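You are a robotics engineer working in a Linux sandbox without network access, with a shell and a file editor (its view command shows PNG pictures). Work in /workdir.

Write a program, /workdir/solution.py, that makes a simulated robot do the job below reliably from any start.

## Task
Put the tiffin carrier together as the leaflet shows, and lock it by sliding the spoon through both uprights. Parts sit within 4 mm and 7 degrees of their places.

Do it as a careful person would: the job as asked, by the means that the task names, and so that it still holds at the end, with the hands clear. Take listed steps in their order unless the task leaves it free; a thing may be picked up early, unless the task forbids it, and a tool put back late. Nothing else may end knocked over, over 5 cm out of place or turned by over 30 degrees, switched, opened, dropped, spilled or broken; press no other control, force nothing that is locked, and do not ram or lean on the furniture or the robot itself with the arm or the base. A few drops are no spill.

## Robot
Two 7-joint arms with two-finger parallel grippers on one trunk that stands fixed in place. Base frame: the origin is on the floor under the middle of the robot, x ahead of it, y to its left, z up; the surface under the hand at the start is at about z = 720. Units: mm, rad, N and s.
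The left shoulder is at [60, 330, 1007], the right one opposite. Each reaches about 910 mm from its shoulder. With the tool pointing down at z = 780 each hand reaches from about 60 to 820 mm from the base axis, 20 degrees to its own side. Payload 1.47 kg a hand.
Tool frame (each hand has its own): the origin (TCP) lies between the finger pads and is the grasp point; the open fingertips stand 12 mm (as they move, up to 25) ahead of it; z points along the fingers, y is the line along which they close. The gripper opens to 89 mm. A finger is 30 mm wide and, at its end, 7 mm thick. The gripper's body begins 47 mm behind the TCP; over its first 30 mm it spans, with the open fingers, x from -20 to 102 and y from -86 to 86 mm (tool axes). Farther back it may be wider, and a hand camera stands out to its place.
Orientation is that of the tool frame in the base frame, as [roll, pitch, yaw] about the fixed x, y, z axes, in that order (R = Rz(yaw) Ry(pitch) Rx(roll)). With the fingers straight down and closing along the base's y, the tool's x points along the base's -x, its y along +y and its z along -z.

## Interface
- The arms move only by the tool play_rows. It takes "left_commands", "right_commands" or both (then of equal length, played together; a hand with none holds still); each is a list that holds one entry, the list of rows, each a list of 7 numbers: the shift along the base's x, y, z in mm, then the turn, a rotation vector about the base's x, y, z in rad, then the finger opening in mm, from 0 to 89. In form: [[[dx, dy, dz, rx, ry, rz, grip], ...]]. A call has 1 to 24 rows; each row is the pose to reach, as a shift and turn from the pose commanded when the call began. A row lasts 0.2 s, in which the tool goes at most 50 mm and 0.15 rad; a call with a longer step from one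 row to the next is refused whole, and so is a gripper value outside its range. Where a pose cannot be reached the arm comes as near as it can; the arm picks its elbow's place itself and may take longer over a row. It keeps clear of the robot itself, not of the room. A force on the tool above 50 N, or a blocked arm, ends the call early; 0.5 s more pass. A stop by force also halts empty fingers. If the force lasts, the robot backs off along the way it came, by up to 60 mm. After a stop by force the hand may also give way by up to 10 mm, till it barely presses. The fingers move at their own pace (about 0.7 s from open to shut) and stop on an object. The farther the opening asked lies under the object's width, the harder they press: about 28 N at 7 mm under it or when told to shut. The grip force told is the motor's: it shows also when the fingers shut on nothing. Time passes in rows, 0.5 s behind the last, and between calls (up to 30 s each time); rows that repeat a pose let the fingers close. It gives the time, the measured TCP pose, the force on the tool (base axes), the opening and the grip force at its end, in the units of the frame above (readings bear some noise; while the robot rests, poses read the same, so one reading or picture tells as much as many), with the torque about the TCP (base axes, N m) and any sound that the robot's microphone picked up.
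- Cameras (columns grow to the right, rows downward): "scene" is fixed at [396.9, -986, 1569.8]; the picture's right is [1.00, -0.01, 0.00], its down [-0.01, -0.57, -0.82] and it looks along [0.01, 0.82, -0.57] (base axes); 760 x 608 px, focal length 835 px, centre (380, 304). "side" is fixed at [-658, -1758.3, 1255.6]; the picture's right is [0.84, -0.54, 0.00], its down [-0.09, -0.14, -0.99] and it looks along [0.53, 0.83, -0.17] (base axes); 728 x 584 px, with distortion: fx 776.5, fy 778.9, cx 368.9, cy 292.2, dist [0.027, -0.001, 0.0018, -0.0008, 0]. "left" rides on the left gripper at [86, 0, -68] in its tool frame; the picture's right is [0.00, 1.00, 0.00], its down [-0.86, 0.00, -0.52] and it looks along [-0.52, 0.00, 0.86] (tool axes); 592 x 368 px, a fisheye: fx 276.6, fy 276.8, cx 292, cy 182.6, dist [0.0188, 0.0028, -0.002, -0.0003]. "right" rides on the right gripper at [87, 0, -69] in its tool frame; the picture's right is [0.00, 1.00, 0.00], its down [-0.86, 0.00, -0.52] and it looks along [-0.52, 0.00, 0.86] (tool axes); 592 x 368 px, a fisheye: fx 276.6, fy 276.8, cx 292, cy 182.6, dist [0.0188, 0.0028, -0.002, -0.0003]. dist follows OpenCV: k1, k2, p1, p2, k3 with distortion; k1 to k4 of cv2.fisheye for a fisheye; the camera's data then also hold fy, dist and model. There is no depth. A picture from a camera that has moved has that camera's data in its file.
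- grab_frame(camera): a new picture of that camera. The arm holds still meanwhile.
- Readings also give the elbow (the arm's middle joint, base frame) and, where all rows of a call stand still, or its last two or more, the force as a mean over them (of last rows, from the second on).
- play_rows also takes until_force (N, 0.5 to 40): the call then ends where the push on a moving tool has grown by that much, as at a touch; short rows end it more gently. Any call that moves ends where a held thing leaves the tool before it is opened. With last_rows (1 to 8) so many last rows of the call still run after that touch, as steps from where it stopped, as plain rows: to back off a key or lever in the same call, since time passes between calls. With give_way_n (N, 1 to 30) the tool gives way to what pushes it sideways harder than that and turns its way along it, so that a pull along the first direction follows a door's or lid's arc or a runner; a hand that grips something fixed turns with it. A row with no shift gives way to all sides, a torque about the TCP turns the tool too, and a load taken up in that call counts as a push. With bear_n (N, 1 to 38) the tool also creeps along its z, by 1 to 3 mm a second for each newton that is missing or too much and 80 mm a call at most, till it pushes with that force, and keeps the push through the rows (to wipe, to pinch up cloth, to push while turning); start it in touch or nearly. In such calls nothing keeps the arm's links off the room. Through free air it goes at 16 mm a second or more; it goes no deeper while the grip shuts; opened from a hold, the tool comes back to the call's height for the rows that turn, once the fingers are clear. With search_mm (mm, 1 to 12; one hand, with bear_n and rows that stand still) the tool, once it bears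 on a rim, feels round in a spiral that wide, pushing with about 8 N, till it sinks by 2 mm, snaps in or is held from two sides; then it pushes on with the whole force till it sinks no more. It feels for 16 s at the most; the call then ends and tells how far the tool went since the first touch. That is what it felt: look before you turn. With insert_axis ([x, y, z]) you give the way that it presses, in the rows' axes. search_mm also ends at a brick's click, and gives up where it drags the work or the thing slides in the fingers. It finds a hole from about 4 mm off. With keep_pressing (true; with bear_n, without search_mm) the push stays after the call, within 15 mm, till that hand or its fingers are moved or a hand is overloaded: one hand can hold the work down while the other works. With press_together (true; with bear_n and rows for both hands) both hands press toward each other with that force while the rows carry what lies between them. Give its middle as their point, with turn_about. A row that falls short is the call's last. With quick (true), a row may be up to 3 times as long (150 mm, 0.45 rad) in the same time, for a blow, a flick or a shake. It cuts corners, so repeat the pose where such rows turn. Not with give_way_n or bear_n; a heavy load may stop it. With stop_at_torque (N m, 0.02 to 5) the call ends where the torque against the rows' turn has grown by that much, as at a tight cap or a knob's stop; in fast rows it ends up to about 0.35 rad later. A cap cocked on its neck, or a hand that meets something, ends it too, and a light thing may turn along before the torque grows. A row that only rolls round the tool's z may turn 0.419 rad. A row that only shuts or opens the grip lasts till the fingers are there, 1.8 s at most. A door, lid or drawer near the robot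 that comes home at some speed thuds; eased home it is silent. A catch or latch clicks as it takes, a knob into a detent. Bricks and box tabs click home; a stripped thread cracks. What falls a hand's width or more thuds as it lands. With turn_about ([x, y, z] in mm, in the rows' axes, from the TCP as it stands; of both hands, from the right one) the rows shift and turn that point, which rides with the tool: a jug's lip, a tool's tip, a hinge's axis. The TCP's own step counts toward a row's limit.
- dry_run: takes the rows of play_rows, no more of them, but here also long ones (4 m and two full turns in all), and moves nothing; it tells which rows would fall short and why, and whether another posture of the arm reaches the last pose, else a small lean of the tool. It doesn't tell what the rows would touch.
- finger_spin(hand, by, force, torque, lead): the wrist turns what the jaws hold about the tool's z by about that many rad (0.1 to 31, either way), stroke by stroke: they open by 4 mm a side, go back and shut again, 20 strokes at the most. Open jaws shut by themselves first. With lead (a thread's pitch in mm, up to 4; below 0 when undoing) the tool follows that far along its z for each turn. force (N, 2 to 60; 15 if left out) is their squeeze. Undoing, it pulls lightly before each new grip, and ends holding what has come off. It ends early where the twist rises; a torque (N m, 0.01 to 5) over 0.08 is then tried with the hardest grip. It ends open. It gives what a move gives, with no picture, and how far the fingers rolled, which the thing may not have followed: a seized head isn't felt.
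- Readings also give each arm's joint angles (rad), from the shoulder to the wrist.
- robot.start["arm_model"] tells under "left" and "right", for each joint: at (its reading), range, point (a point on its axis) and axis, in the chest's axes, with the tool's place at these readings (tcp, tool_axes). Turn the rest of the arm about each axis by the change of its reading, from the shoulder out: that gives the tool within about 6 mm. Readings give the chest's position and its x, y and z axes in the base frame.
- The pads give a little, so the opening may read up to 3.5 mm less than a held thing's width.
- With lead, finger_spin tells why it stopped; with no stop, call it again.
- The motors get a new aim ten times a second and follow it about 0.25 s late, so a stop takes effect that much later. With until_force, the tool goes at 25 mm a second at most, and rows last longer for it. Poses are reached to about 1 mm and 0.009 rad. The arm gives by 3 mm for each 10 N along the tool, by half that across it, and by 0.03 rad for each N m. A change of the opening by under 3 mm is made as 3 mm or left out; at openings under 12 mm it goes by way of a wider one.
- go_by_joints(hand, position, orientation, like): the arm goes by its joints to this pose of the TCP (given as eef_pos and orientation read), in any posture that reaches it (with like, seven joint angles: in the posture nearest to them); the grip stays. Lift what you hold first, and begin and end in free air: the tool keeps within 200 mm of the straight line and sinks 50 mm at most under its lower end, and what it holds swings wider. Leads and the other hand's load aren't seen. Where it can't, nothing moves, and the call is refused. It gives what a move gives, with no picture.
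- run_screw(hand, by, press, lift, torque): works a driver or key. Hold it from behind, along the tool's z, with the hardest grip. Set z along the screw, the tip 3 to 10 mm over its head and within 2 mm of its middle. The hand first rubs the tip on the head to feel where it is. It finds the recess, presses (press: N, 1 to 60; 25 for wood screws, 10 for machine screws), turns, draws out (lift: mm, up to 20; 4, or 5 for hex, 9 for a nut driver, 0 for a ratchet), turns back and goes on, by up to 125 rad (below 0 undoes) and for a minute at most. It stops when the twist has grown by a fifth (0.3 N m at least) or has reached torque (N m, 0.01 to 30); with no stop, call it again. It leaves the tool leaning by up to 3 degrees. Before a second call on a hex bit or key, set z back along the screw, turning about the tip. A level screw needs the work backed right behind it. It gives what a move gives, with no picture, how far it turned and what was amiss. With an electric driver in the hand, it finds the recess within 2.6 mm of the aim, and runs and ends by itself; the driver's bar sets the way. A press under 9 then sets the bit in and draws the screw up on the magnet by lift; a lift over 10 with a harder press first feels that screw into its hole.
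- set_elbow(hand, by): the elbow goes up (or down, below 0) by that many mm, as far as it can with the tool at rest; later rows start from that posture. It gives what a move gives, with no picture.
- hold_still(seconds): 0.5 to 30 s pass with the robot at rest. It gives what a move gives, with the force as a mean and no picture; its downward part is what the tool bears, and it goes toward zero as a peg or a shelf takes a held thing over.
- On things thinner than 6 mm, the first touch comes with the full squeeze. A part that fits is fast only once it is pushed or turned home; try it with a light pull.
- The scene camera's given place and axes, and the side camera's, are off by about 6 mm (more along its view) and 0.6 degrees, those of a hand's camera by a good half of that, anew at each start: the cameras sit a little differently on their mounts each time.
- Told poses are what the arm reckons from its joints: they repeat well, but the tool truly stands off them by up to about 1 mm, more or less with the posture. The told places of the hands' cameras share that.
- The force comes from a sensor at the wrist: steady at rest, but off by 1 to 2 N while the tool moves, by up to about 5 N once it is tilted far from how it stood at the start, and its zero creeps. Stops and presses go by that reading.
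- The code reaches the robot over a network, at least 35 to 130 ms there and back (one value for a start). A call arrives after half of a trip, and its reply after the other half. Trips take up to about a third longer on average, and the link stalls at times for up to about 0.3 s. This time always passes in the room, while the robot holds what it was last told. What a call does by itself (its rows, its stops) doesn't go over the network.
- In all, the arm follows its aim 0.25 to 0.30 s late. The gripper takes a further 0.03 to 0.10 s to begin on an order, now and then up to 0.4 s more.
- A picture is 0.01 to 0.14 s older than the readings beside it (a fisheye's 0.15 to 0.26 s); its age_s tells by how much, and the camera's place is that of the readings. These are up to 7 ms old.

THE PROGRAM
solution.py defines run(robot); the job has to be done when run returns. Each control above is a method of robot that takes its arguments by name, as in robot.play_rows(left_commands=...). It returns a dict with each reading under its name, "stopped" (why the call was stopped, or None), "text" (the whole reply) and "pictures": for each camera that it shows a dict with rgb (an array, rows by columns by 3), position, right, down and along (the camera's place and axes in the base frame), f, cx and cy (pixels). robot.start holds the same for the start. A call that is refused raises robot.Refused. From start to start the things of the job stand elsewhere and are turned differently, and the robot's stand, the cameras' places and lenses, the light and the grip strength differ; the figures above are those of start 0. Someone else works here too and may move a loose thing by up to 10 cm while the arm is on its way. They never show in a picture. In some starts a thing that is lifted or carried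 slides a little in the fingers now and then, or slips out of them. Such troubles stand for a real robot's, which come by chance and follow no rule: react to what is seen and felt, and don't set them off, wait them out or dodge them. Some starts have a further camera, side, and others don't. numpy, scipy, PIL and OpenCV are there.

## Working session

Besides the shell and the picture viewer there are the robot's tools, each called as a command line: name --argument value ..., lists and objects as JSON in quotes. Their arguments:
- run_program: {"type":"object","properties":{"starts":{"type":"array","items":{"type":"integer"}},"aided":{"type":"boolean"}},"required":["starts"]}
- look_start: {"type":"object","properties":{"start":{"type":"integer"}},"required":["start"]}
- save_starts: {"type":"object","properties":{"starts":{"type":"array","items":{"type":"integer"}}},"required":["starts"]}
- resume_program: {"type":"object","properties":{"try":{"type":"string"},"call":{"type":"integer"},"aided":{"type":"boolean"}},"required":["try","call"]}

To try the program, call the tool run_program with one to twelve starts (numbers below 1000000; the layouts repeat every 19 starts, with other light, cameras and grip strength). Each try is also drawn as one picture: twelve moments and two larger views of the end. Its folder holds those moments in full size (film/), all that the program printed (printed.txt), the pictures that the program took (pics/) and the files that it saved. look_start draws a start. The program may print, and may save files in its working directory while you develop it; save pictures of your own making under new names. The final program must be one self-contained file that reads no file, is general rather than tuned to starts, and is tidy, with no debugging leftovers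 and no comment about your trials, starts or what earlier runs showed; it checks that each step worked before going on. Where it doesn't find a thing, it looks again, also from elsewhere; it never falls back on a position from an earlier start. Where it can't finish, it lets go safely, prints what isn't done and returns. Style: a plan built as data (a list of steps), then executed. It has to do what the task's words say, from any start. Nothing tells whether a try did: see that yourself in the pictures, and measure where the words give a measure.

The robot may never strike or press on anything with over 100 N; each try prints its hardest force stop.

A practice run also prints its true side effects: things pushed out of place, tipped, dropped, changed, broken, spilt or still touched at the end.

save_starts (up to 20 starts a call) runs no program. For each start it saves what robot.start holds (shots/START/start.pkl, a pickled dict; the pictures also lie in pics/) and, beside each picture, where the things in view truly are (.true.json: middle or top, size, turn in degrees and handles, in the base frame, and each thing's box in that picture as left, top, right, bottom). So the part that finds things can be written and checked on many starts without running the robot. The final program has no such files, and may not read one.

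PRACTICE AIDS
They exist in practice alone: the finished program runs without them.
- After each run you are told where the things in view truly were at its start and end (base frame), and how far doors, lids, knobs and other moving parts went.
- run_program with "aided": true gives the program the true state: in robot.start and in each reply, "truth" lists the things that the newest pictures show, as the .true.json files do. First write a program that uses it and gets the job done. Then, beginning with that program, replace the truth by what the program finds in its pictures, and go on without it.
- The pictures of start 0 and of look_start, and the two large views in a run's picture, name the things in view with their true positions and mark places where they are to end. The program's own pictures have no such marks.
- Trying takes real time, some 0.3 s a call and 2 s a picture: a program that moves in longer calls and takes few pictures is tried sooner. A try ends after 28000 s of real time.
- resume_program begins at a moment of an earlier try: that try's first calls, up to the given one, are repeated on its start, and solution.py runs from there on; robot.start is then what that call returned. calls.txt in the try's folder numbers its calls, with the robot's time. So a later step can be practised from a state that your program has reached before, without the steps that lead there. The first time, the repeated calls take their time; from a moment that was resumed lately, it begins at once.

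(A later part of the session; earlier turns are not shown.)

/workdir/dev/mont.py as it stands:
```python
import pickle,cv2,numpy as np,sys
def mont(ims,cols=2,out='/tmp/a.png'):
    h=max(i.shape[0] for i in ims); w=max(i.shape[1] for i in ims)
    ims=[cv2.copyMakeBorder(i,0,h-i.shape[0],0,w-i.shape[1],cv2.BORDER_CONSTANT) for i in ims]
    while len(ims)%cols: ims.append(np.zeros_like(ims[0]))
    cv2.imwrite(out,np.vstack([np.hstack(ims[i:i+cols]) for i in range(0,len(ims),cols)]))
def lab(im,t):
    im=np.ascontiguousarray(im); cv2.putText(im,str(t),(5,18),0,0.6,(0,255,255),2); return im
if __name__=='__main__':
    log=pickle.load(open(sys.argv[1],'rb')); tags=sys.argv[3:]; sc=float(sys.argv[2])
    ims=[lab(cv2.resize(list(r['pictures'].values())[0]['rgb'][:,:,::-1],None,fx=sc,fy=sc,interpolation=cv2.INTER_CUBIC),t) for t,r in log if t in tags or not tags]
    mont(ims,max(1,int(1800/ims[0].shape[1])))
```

```bash
cd /workdir && cat dev/off.py | head -50; cat dev/build.sh; awk '/STEP spoon/{f=1} f' runs/020_start128/log.txt | cut -c1-260 | sed -n 150,260p
```

```text
import sys,pickle,glob,time
sys.path.insert(0,'/workdir/dev')
src=''.join(open(f).read() for f in sorted(glob.glob('/workdir/src/*.py')))
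open('/tmp/sol_all.py','w').write(src)
sys.path.insert(0,'/tmp')
from sol_all import *
from mont import mont,lab
np.set_printoptions(precision=2,suppress=True,linewidth=160)
class Fake:
    class Refused(Exception): pass
    def __init__(s,start): s.start=start
def truth_of(tr):
    out={}
    for t in tr:
        n=t['name'].replace('tiffin','').strip(); out[n]=t
    return out
def load_survey(n):
    start,log=pickle.load(open(f'/workdir/runs/008_start{n}/survey.pkl','rb'))
    rb=Fake(start); hands={k:Hand(rb,k) for k in ('left','right')}; views={'left':[],'right':[]}
    for k,tool,rgb,op in log:
        h=hands[k]; h.tool=tool; h.opening=op; views[k].append(View(h,rgb))
    return start,hands,views
def draw(view,items,sc=2,blockers=None):
    im=cv2.resize(view.rgb[:,:,::-1],None,fx=sc,fy=sc,interpolation=cv2.INTER_CUBIC).copy()
    for shape,T in items:
        p,_,w,key=shape.outline(apply(inv(T),view.pose[:3,3])); p=apply(T,p)
        if not len(p): continue
        s=view.sees(p,blockers(view) if blockers else ())
        for (u,v),k in zip(view.project(p[s]),key[s]):
            x,y=int(round((u+.5)*sc-.5)),int(round((v+.5)*sc-.5))
            im[y:y+1+(sc>2),x:x+1+(sc>2)]=(255,0,255) if k else (255,255,0)
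    return im
#!/bin/bash
# build.sh [extra files...]
cd /workdir; cat src/*.py "$@" > solution.py
421 1059s    TRUE spoon at [326.0 185.0 723.0 -5.0 180.0] [720.0, 726.0] tool [363 137 1030] w 46.0
431 1076s spot carrier [123, 124, 125, 126] True  last 0.39[0.43 0.36]2335 [385.2 104.9 720.1] 16.4 err [0.2 1.9 0.1] yaw -3.6 tilt 0.0/0
431 1076s align 0.35[0.11 0.39]235 [384.9 104.5] 17.4 err [-0.1 1.5 0.1] yaw -2.6 tilt 0.0/0
431 1076s spot spoon [123, 124, 125, 126] True 1:0.27[0.34 0.21]496 1:0.65[0.71 0.58]465 3:0.15[0.12 0.13]347 0:0.09[0.07 0.09]436 last 0.09[0.07 0.09]436 [324.7 186.0 722.5] -5.5 err [-1.3 1.0 -2.1] yaw -0.5 tilt 0.0/180
435 1100s spot spoon [127, 128] True 1:0.31[0.54 0.19]225 1:0.73[0.75 0.67]195 5:0.74[0.75 0.71]195 0:0.74[0.75 0.70]195 last 0.74[0.75 0.70]195 [327.1 185.0 722.0] -5.4 err [1.1 0.0 -2.6] yaw -0.4 tilt 0.9/180
435 1100s === face up False 0.71[0.70 0.70]648 rim -1.9 err [1.1 0.0 -2.6] yaw -0.4 tilt 0.9/180
435 1100s home spoon False [-48.99 197.56 0.40] TRULY [-27.4 97.2 4.6] yaw -25 tilt 180
437 1111s === grasp spoon right [-50.0 -0.0 25.0] [0.00 0.00 -1.00] [-1.00 0.00 0.00] twin 0
441 1127s spot spoon [129] True 1:0.23[0.46 0.13]225 1:0.53[0.67 0.39]155 0:0.64[0.68 0.55]152 last 0.64[0.68 0.55]152 [326.3 186.5 722.5] -5.3 err [0.3 1.5 -2.1] yaw -0.3 tilt 1.8/180
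444 1133s spot spoon [130] True  last 0.60[0.81 0.41]146 [325.8 186.6 722.9] -5.2 err [-0.3 1.6 -1.7] yaw -0.2 tilt 2.0/180
446 1137s play_rows stopped in row 10 (right hand): the force on the tool changed by as mu [] [276.9 191.1 746.6] F [1.00 0.10 1.00] w 23.6
449 1141s    TRUE spoon in tool [-50.8 -0.5 21.3 179.4 180.0] [743.0, 750.0] tool [276 191 770] w 8.0
450 1141s hold [131] spoon kept 0.52[0.71 0.09]92 slid 0.52[0.72 0.00]93 NEW [-50.0 0.1 21.9] [-0.5 -0.0 -179.9] w 8.0 err [-0.7 0.7 -2.1] yaw 0.7 tilt 1.5/180
452 1141s dry left hand would fall short: row 2, 3 (row 2: the arm would meet the other arm; short by 134.0 mm and 0.401 rad; no clear posture reaches the last pose from here)
454 1141s dry left hand would fall short: row 2, 3 (row 2: the arm would meet the other arm; short by 172.0 mm and 0.367 rad; no clear posture reaches the last pose from here)
456 1141s dry left hand would fall short: row 2, 3 (row 2: the arm would meet the other arm; short by 111.0 mm and 0.244 rad; no clear posture reaches the last pose from here)
458 1141s dry left hand would fall short: row 3 (row 3: the arm would meet the other arm; short by 77.0 mm and 0.0 rad; no clear posture reaches the last pose from here; it does with the tool turned by [-0.367, 0.2
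460 1141s dry left hand would fall short: row 3, 4 (row 3: the arm would meet the other arm; short by 15.0 mm and 0.052 rad; no clear posture reaches the last pose from here; it does with the tool turned by [0.14, 
463 1149s    TRUE spoon in tool [-50.9 -0.1 21.2 -179.6 160.0] [1023.0, 1040.0] tool [420 38 1053] w 8.0
464 1154s    TRUE spoon in tool [-49.9 1.1 20.4 -178.7 135.0] [1076.0, 1104.0] tool [610 -166 1106] w 8.0
466 1160s    TRUE spoon in tool [-51.2 -2.2 111.4 0.9 135.0] [1077.0, 1104.0] tool [509 -72 1168] w 88.8
467 1161s === meet True ('right', '[610 -166 1106]', 'z', '[0.01 0.71 -0.71]', 'x', '[1.00 -0.00 0.00]') ('left', '[509 -72 1167]', 'z', '[0.00 -0.70 -0.71]', 'x', '[-1.00 -0.00 -0.00]')
469 1161s hold [132, 133] spoon kept 0.68[0.66 0.67]205 slid 0.69[0.66 0.68]204 NEW [-49.1 -0.2 22.0] [0.0 0.0 -180.0] w 8.0 err [0.8 3.2 -1.3] yaw -1.2 tilt 45.0/135
470 1167s    TRUE spoon in tool [745.0 -137.7 -33.8 -98.6 135.0] [1077.0, 1104.0] tool [300 561 1060] w 88.8
471 1168s === side ['0.13[0.53 0.04]105', '0.73[0.72 0.69]108'] err [0.7 0.9 1.0] yaw -1.2 tilt 135.0/135
471 1168s === put down False [325.8 186.6 722.9]
474 1173s    TRUE spoon in tool [-49.8 0.1 20.4 -178.1 90.0] [1076.0, 1104.0] tool [453 -145 1090] w 8.0
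475 1178s    TRUE spoon in tool [-73.4 0.1 109.3 -6.9 90.0] [1076.0, 1104.0] tool [274 -113 1090] w 88.8
476 1179s === meet True ('right', '[453 -145 1090]', 'z', '[-0.50 0.86 0.00]', 'x', '[0.86 0.50 0.00]') ('left', '[274 -113 1090]', 'z', '[0.63 -0.78 -0.00]', 'x', '[-0.78 -0.63 0.00]')
478 1179s hold [134, 135] spoon kept 0.69[0.71 0.64]210 slid 0.68[0.70 0.63]223 NEW [-50.9 0.5 21.5] [0.4 -178.5 0.0] w 8.0 err [-0.7 -1.0 -0.4] yaw -0.3 tilt 89.7/90
479 1184s    TRUE spoon in tool [-76.3 -1.0 64.0 -8.4 90.0] [1076.0, 1104.0] tool [300 -153 1089] w 46.4
481 1184s hold [136, 137] spoon kept 0.69[0.63 0.74]214 slid 0.69[0.63 0.73]214 NEW [-51.1 0.7 21.9] [0.5 -178.4 0.0] w 8.0 err [-1.1 -0.8 -0.5] yaw -0.3 tilt 89.7/90
482 1187s    TRUE spoon in tool [-76.3 -0.7 19.6 -8.4 90.0] [1076.0, 1104.0] tool [329 -186 1089] w 46.4
484 1190s    TRUE spoon in tool [-49.8 0.0 20.4 -178.1 90.0] [1076.0, 1104.0] tool [453 -145 1090] w 24.0
485 1193s    TRUE spoon in tool [-49.4 -0.4 90.2 -178.1 90.0] [1076.0, 1104.0] tool [488 -205 1089] w 24.0
486 1198s    TRUE spoon in tool [379.8 36.6 -30.3 131.7 90.0] [1076.0, 1104.0] tool [300 -520 1060] w 24.0
487 1198s hold [138] spoon kept 0.85[0.88 0.77]72 slid 0.85[0.88 0.77]72 NEW [-75.7 0.4 18.0] [0.0 -8.8 0.3] w 26.4 err [-0.7 -0.4 -1.1] yaw -0.3 tilt 89.6/90
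487 1198s === handed over True left err [-0.7 -0.4 -1.1] yaw -0.3 tilt 89.6/90
488 1200s    TRUE spoon in tool [-76.4 -0.8 19.6 -8.4 90.0] [1076.0, 1104.0] tool [329 -187 1089] w 26.4
489 1200s hold [139] spoon kept 0.85[0.87 0.77]72 slid 0.85[0.87 0.78]72  [-75.7 0.4 18.0] [0.0 -8.8 0.3] w 26.4 err [-0.8 -0.5 -1.1] yaw -0.3 tilt 89.6/90
491 1206s play_rows  ['left hand out of reach, approached as far as the arm can: row 9 (row 9: the arm would meet'] [338.2 -167.1 1076.4] F [0.50 0.50 0.20] w 26.4
491 1206s    TRUE spoon in tool [-76.8 -0.1 19.3 -8.5 75.0] [1059.0, 1090.0] tool [338 -167 1076] w 26.4
491 1206s PRINT Setback: the left arm did not get there (out of reach).
493 1207s hold [140] spoon kept 0.83[0.85 0.75]72 slid 0.83[0.85 0.75]72  [-75.7 0.4 18.0] [0.0 -8.8 0.3] w 26.4 err [-0.4 -1.2 -0.7] yaw 0.1 tilt 75.3/75
495 1212s play_rows  ['left hand out of reach, approached as far as the arm can: row 2 (row 2: the arm would meet'] [338.2 -167.0 1076.3] F [0.40 0.50 0.20] w 26.4
495 1212s PRINT Setback: the left arm did not get there (out of reach).
497 1213s hold [141] spoon kept 0.83[0.85 0.75]72 slid 0.83[0.85 0.75]72  [-75.7 0.4 18.0] [0.0 -8.8 0.3] w 26.4 err [-0.3 -1.1 -0.7] yaw 0.1 tilt 75.3/75
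499 1217s play_rows  ['left hand out of reach, approached as far as the arm can: row 2 (row 2: the arm would meet'] [338.2 -166.9 1076.3] F [0.40 0.50 0.10] w 26.4
499 1217s PRINT Setback: the left arm did not get there (out of reach).
501 1219s hold [142] spoon kept 0.83[0.85 0.74]72 slid 0.83[0.85 0.75]72  [-75.7 0.4 18.0] [0.0 -8.8 0.3] w 26.4 err [-1.3 -1.1 -0.7] yaw 0.1 tilt 75.3/75
503 1223s play_rows  ['left hand out of reach, approached as far as the arm can: row 2 (row 2: the arm would meet'] [338.2 -166.9 1076.3] F [0.30 0.50 0.10] w 26.4
503 1223s PRINT Setback: the left arm did not get there (out of reach).
505 1224s hold [143] spoon kept 0.83[0.85 0.75]72 slid 0.83[0.85 0.75]72  [-75.7 0.4 18.0] [0.0 -8.8 0.3] w 26.4 err [-1.3 -1.1 -0.7] yaw 0.1 tilt 75.3/75
507 1228s play_rows  ['left hand out of reach, approached as far as the arm can: row 2 (row 2: the arm would meet'] [338.2 -167.0 1076.3] F [0.30 0.50 0.10] w 26.4
507 1228s PRINT Setback: the left arm did not get there (out of reach).
509 1230s hold [144] spoon kept 0.83[0.85 0.75]72 slid 0.83[0.85 0.75]72  [-75.7 0.4 18.0] [0.0 -8.8 0.3] w 26.4 err [-1.3 -1.1 -0.7] yaw 0.1 tilt 75.3/75
511 1234s play_rows  ['left hand out of reach, approached as far as the arm can: row 2 (row 2: the arm would meet'] [338.2 -167.0 1076.3] F [0.30 0.50 0.10] w 26.4
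511 1234s PRINT Setback: the left arm did not get there (out of reach).
513 1236s hold [145] spoon kept 0.83[0.85 0.75]72 slid 0.83[0.85 0.76]72  [-75.7 0.4 18.0] [0.0 -8.8 0.3] w 26.4 err [-1.4 -1.1 -0.7] yaw 0.1 tilt 75.3/75
515 1240s play_rows  ['left hand out of reach, approached as far as the arm can: row 2 (row 2: the arm would meet'] [338.3 -166.9 1076.3] F [0.40 0.40 0.10] w 26.4
515 1240s PRINT Setback: the left arm did not get there (out of reach).
517 1242s hold [146] spoon kept 0.83[0.85 0.75]72 slid 0.83[0.85 0.76]72  [-75.7 0.4 18.0] [0.0 -8.8 0.3] w 26.4 err [-1.4 -1.2 -0.7] yaw 0.1 tilt 75.3/75
519 1246s play_rows  ['left hand out of reach, approached as far as the arm can: row 2 (row 2: the arm would meet'] [338.2 -167.0 1076.3] F [0.40 0.40 0.10] w 26.4
519 1246s PRINT Setback: the left arm did not get there (out of reach).
521 1247s hold [147] spoon kept 0.83[0.85 0.76]72 slid 0.83[0.85 0.76]72  [-75.7 0.4 18.0] [0.0 -8.8 0.3] w 26.4 err [-1.3 -1.1 -0.7] yaw 0.1 tilt 75.3/75
523 1252s play_rows  ['left hand out of reach, approached as far as the arm can: row 2 (row 2: the arm would meet'] [338.2 -166.9 1076.3] F [0.40 0.40 0.20] w 26.4
523 1252s PRINT Setback: the left arm did not get there (out of reach).
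525 1253s hold [148] spoon kept 0.83[0.85 0.75]72 slid 0.83[0.85 0.75]72  [-75.7 0.4 18.0] [0.0 -8.8 0.3] w 26.4 err [-1.4 -1.2 -0.7] yaw 0.1 tilt 75.3/75
527 1257s play_rows  ['left hand out of reach, approached as far as the arm can: row 2 (row 2: the arm would meet'] [338.2 -167.0 1076.3] F [0.70 0.40 0.10] w 26.4
527 1257s PRINT Setback: the left arm did not get there (out of reach).
529 1259s hold [149] spoon kept 0.83[0.85 0.75]72 slid 0.83[0.85 0.75]72  [-75.7 0.4 18.0] [0.0 -8.8 0.3] w 26.4 err [-1.4 -1.2 -0.7] yaw 0.1 tilt 75.3/75
531 1263s play_rows  ['left hand out of reach, approached as far as the arm can: row 2 (row 2: the arm would meet'] [338.2 -167.0 1076.3] F [0.60 0.40 0.10] w 26.4
531 1263s PRINT Setback: the left arm did not get there (out of reach).
533 1264s hold [150] spoon kept 0.83[0.85 0.75]72 slid 0.83[0.85 0.76]72  [-75.7 0.4 18.0] [0.0 -8.8 0.3] w 26.4 err [-1.4 -1.1 -0.7] yaw 0.1 tilt 75.3/75
535 1268s play_rows  ['left hand out of reach, approached as far as the arm can: row 2 (row 2: the arm would meet'] [338.2 -166.9 1076.3] F [0.60 0.50 0.10] w 26.4
535 1268s PRINT Setback: the left arm did not get there (out of reach).
537 1270s hold [151] spoon kept 0.82[0.85 0.74]72 slid 0.83[0.85 0.75]72  [-75.7 0.4 18.0] [0.0 -8.8 0.3] w 26.4 err [-1.4 -1.2 -0.7] yaw 0.1 tilt 75.3/75
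539 1275s play_rows  ['left hand out of reach, approached as far as the arm can: row 2 (row 2: the arm would meet'] [338.2 -167.0 1076.3] F [0.70 0.30 0.10] w 26.4
539 1275s PRINT Setback: the left arm did not get there (out of reach).
541 1276s hold [152] spoon kept 0.83[0.85 0.75]72 slid 0.83[0.85 0.75]72  [-75.7 0.4 18.0] [0.0 -8.8 0.3] w 26.4 err [-1.4 -1.1 -0.7] yaw 0.1 tilt 75.3/75
543 1281s play_rows  ['left hand out of reach, approached as far as the arm can: row 2 (row 2: the arm would meet'] [338.2 -167.0 1076.3] F [0.60 0.30 0.00] w 26.4
543 1281s PRINT Setback: the left arm did not get there (out of reach).
545 1282s hold [153] spoon kept 0.83[0.85 0.75]72 slid 0.83[0.85 0.76]72  [-75.7 0.4 18.0] [0.0 -8.8 0.3] w 26.4 err [-1.3 -1.1 -0.7] yaw 0.1 tilt 75.3/75
547 1286s play_rows  ['left hand out of reach, approached as far as the arm can: row 2 (row 2: the arm would meet'] [338.2 -167.0 1076.3] F [0.70 0.30 0.20] w 26.4
547 1286s PRINT Setback: the left arm did not get there (out of reach).
549 1288s hold [154] spoon kept 0.82[0.85 0.74]72 slid 0.83[0.85 0.75]72  [-75.7 0.4 18.0] [0.0 -8.8 0.3] w 26.4 err [-1.3 -1.1 -0.7] yaw 0.1 tilt 75.3/75
551 1292s play_rows  ['left hand out of reach, approached as far as the arm can: row 2 (row 2: the arm would meet'] [338.2 -167.0 1076.3] F [0.70 0.30 0.10] w 26.4
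551 1292s PRINT Setback: the left arm did not get there (out of reach).
553 1294s hold [155] spoon kept 0.82[0.85 0.74]72 slid 0.83[0.85 0.75]72  [-75.7 0.4 18.0] [0.0 -8.8 0.3] w 26.4 err [-1.4 -1.1 -0.7] yaw 0.1 tilt 75.3/75
555 1298s play_rows  ['left hand out of reach, approached as far as the arm can: row 2 (row 2: the arm would meet'] [338.3 -166.9 1076.3] F [0.80 0.20 0.10] w 26.4
555 1298s PRINT Setback: the left arm did not get there (out of reach).
557 1299s hold [156] spoon kept 0.83[0.85 0.75]72 slid 0.83[0.85 0.76]72  [-75.7 0.4 18.0] [0.0 -8.8 0.3] w 26.4 err [-1.4 -1.2 -0.7] yaw 0.1 tilt 75.3/75
559 1303s play_rows  ['left hand out of reach, approached as far as the arm can: row 2 (row 2: the arm would meet'] [338.3 -166.9 1076.3] F [0.80 0.20 0.10] w 26.4
559 1303s PRINT Setback: the left arm did not get there (out of reach).
561 1305s hold [157] spoon kept 0.82[0.85 0.74]72 slid 0.83[0.85 0.75]72  [-75.7 0.4 18.0] [0.0 -8.8 0.3] w 26.4 err [-1.3 -1.1 -0.7] yaw 0.1 tilt 75.3/75
563 1309s play_rows  ['left hand out of reach, approached as far as the arm can: row 2 (row 2: the arm would meet'] [338.2 -166.9 1076.3] F [0.80 0.30 0.10] w 26.4
563 1309s PRINT Setback: the left arm did not get there (out of reach).
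565 1311s hold [158] spoon kept 0.82[0.85 0.75]72 slid 0.83[0.85 0.75]72  [-75.7 0.4 18.0] [0.0 -8.8 0.3] w 26.4 err [-1.4 -1.2 -0.7] yaw 0.1 tilt 75.3/75
567 1315s play_rows  ['left hand out of reach, approached as far as the arm can: row 2 (row 2: the arm would meet'] [338.2 -166.9 1076.3] F [0.80 0.20 0.10] w 26.4
567 1315s PRINT Setback: the left arm did not get there (out of reach).
569 1316s hold [159] spoon kept 0.82[0.85 0.75]72 slid 0.83[0.85 0.76]72  [-75.7 0.4 18.0] [0.0 -8.8 0.3] w 26.4 err [-1.3 -1.1 -0.7] yaw 0.1 tilt 75.3/75
571 1320s play_rows  ['left hand out of reach, approached as far as the arm can: row 2 (row 2: the arm would meet'] [338.2 -167.0 1076.3] F [0.90 0.30 0.10] w 26.4
571 1320s PRINT Setback: the left arm did not get there (out of reach).
573 1322s hold [160] spoon kept 0.82[0.85 0.75]72 slid 0.83[0.85 0.76]72  [-75.7 0.4 18.0] [0.0 -8.8 0.3] w 26.4 err [-1.4 -1.1 -0.7] yaw 0.1 tilt 75.3/75
575 1326s play_rows  ['left hand out of reach, approached as far as the arm can: row 2 (row 2: the arm would meet'] [338.2 -167.0 1076.3] F [0.90 0.20 -0.10] w 26.4
575 1326s PRINT Setback: the left arm did not get there (out of reach).
575 1326s PRINT Stopping: the spoon would not go home. Not done: spoon.
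577 1330s play_rows  ['left hand out of reach, approached as far as the arm can: row 6 (row 6: joint 3, 7 at its '] [405.5 -70.6 1058.3] F [0.80 0.20 0.00] w 26.4
577 1330s    TRUE spoon in tool [-76.5 0.3 19.5 -6.8 54.0] [1034.0, 1068.0] tool [406 -71 1058] w 26.4
577 1330s put_down raised []
577 1330s PRINT The hands are not clear: the left arm did not get there (out of reach).
```

```bash
cd /workdir && cat dev/t_plan.py; cat dev/t_hold.py | head -40; cat dev/drop.py
```

```text
import sys,json; sys.path.insert(0,'/workdir/dev')
from off import *
NAMES={'carrier':'frame','deep tin':'deep  tin','medium tin':'medium  tin','shallow tin':'shallow  tin','lid':'lid','handle':'handle','spoon':'spoon'}
Hand.can_follow=lambda s,w:True; Hand.park=lambda s:None
for n in map(int,sys.argv[1:] or range(19)):
    start=pickle.load(open(f'shots/{n}/start.pkl','rb')); tr={}
    for f in glob.glob(f'shots/{n}/pics/*.true.json'):
        j=json.load(open(f)); tr.update(truth_of(j if isinstance(j,list) else j['things']))
    job=Job(Fake(start)); t0=time.process_time()
    try:
        for p in [job.carrier,*job.loose.values()]:
            t=tr[NAMES[p.name]]; p.pose=job.first_poses[p.name]=level((*t['centre'][:2],TABLE+p.lies_at[0]),np.radians(t['yaw']))
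    except KeyError as e: print(n,'missing',e); continue
    out=[]
    for st in PLAN:
        job.step,job.part=st,job.loose[st.part]
        try:
            g,tw=job.choose_grasp(); h=job.hand; c=job.easiest_turn(h,inv(g.carrying))[0]; p=job.part; T=p.pose@tw@g.closing
            h.held,h.hold=p,inv(g.carrying); F=job.choose_free_place(); h.held=None
            out.append('%s g%.0f p%.0f+%.0f in%.0f f%.0f'%(h.name[0],g.cost,h.strain(T),job.crowding([T]),c,gap(F,job.carrier.pose))+(str(F[:2,3]) if c==np.inf else ''))
        except Stuck as e: out.append('STUCK '+str(e)); job.hand.held=None
        job.add_to_carrier()
    print(n,' | '.join(out),'%.0fs'%(time.process_time()-t0),flush=True)
import sys; sys.path.insert(0,'/workdir/dev')
from off import *
NAMES={'frame':'frame','deep tin':'deep  tin','medium tin':'medium  tin','shallow tin':'shallow  tin','lid':'lid','handle':'handle','spoon':'spoon'}
start=pickle.load(open('shots/0/start.pkl','rb')); log=pickle.load(open('runs/007_start0/log.pkl','rb'))
hands={k:Hand(Fake(start),k) for k in ('left','right')}
for k,e in (('left',[-2.8,-2.3,-12.1,-.0036,.0007,.0004]),('right',[1.3,-1.05,-3.3,.0017,.0016,.0015])): hands[k].mount=hands[k].told_mount@pose(e[:3],e[3:])
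parts=make_parts(); ims={}
def tp(p,t):
    z=t['foot_top_z'][0] if p.name!='spoon' else t['centre'][2]+1.6
    return level((*t['centre'][:2],z),np.radians(t['yaw']))
for tag,r in log:
    n,st=tag.split('_'); p=[p for p in parts.values() if p.name.startswith(n)][0]; h=hands[r['hand']]; pic=r['pictures'][h.name]
    if st.startswith('w'): continue
    h.tool=pose(r['tool'][0],rotvec(r['tool'][1])); h.opening=pic['width']; tr=truth_of(r['truth'])
    for q in parts.values():
        if NAMES[q.name] in tr: q.pose=tp(q,tr[NAMES[q.name]])
    v=View(h,pic['rgb']); bl=lambda q:(lambda v:v.own+[(o.shape,o.pose) for o in parts.values() if o is not q and o.pose is not None])
    t0=time.process_time()
    f=fit(p.shape,p.pose,[v],bl(p),LOOSE if st not in('above','down') else ON_TABLE,(8,5,3,2,1.5,1,1)); d=difference(f.pose,p.pose); p.pose=f.pose
    s='%-15s %s %s m %.2f %.2f seen %3.0f t %.2f'%(tag,d[:3],np.degrees(d[3:]),f.score,f.key_score,f.seen,time.process_time()-t0); items=[(p.shape,f.pose)]
    im=draw(v,items,1,bl(p))
    if st not in ('above','down','closed','lift'):
        F=parts['frame']; g=fit(F.shape,F.pose,[v],bl(F),ON_TABLE); d=difference(g.pose,F.pose)
        s+=' | frame %s %.1f m %.2f %.2f seen %3.0f'%(d[:2],np.degrees(d[5]),g.score,g.key_score,g.seen)
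        im=np.maximum(im,draw(v,[(F.shape,g.pose)],1,bl(F)))
    print(s); ims[tag]=lab(im,tag)
mont([ims[t] for t in 'deep_above deep_down deep_hover deep_tips deep_low medium_hover lid_down lid_hover handle_down handle_hover spoon_front spoon_in100'.split()],3)


# ======== drop harness (dev only): the part is dropped on purpose instead of being inserted
_DROPS={'handle':2,'spoon':2}
_SHORT=True
_rng=None
_insert=Job.insert
class _Next(Exception): pass
def _drop_insert(s):
    global _rng
    hand,part=s.hand,s.part
    if _rng is None: _rng=np.random.default_rng(int(abs(s.carrier.pose[0,3])*1000))
    if _DROPS.get(part.name,0)<=0:
        if _SHORT and part.name=='handle':
            s.set_aside(); s.back_off(); raise _Next()
        return _insert(s)
    _DROPS[part.name]-=1
    if _SHORT:
        taken=np.vstack([apply(t.pose,t.bulk)[:,:2] for t in s.others(part)])
        c=[T for T in s.free_places() if hand.strain(T@inv(hand.hold))<3 and T[0,3]>350]
        c=sorted(c,key=lambda T:-norm(taken-T[:2,3],axis=1).min())[:120]
        T=at_height(c[_rng.integers(len(c))]@inv(hand.hold),TABLE+290)
    else:
        turn=s.easiest_turn(hand,hand.hold)[1]
        rows=hand.route([hand.aloft(s.place(turn,s.step.clear)@inv(hand.hold))],20,0.1)
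        rows=[R for R in rows if gap(at_height(R@hand.hold,TABLE),s.carrier.pose)>130] or rows[:1]
        T=at_height(rows[_rng.integers(len(rows))],TABLE+290)
    hand.travel(T)
    T=at_height(hand.aim,TABLE+_rng.uniform(130,290))@pose(turn=_rng.normal(0,0.22,3)*(1,0.6,0))
    hand.go(T)
    _say('!!!! DROP',part.name,_f(hand.tool[:3,3]))
    hand.held=None; hand.set_grip(60)
    part.pose,part.fallen=part.lies[0].at(level((*hand.load[:2,3],TABLE),yaw_of(hand.load))),True
    raise Setback('dropped on purpose')
Job.insert=_drop_insert
if _SHORT: del PLAN[:4]
_carry2=Job.carry_out
def _carry3(s,step):
    try: _carry2(s,step)
    except _Next: pass
    except Stuck as e:
        if not _SHORT: raise
        print('STUCK',e); s.leave()
Job.carry_out=_carry3
```

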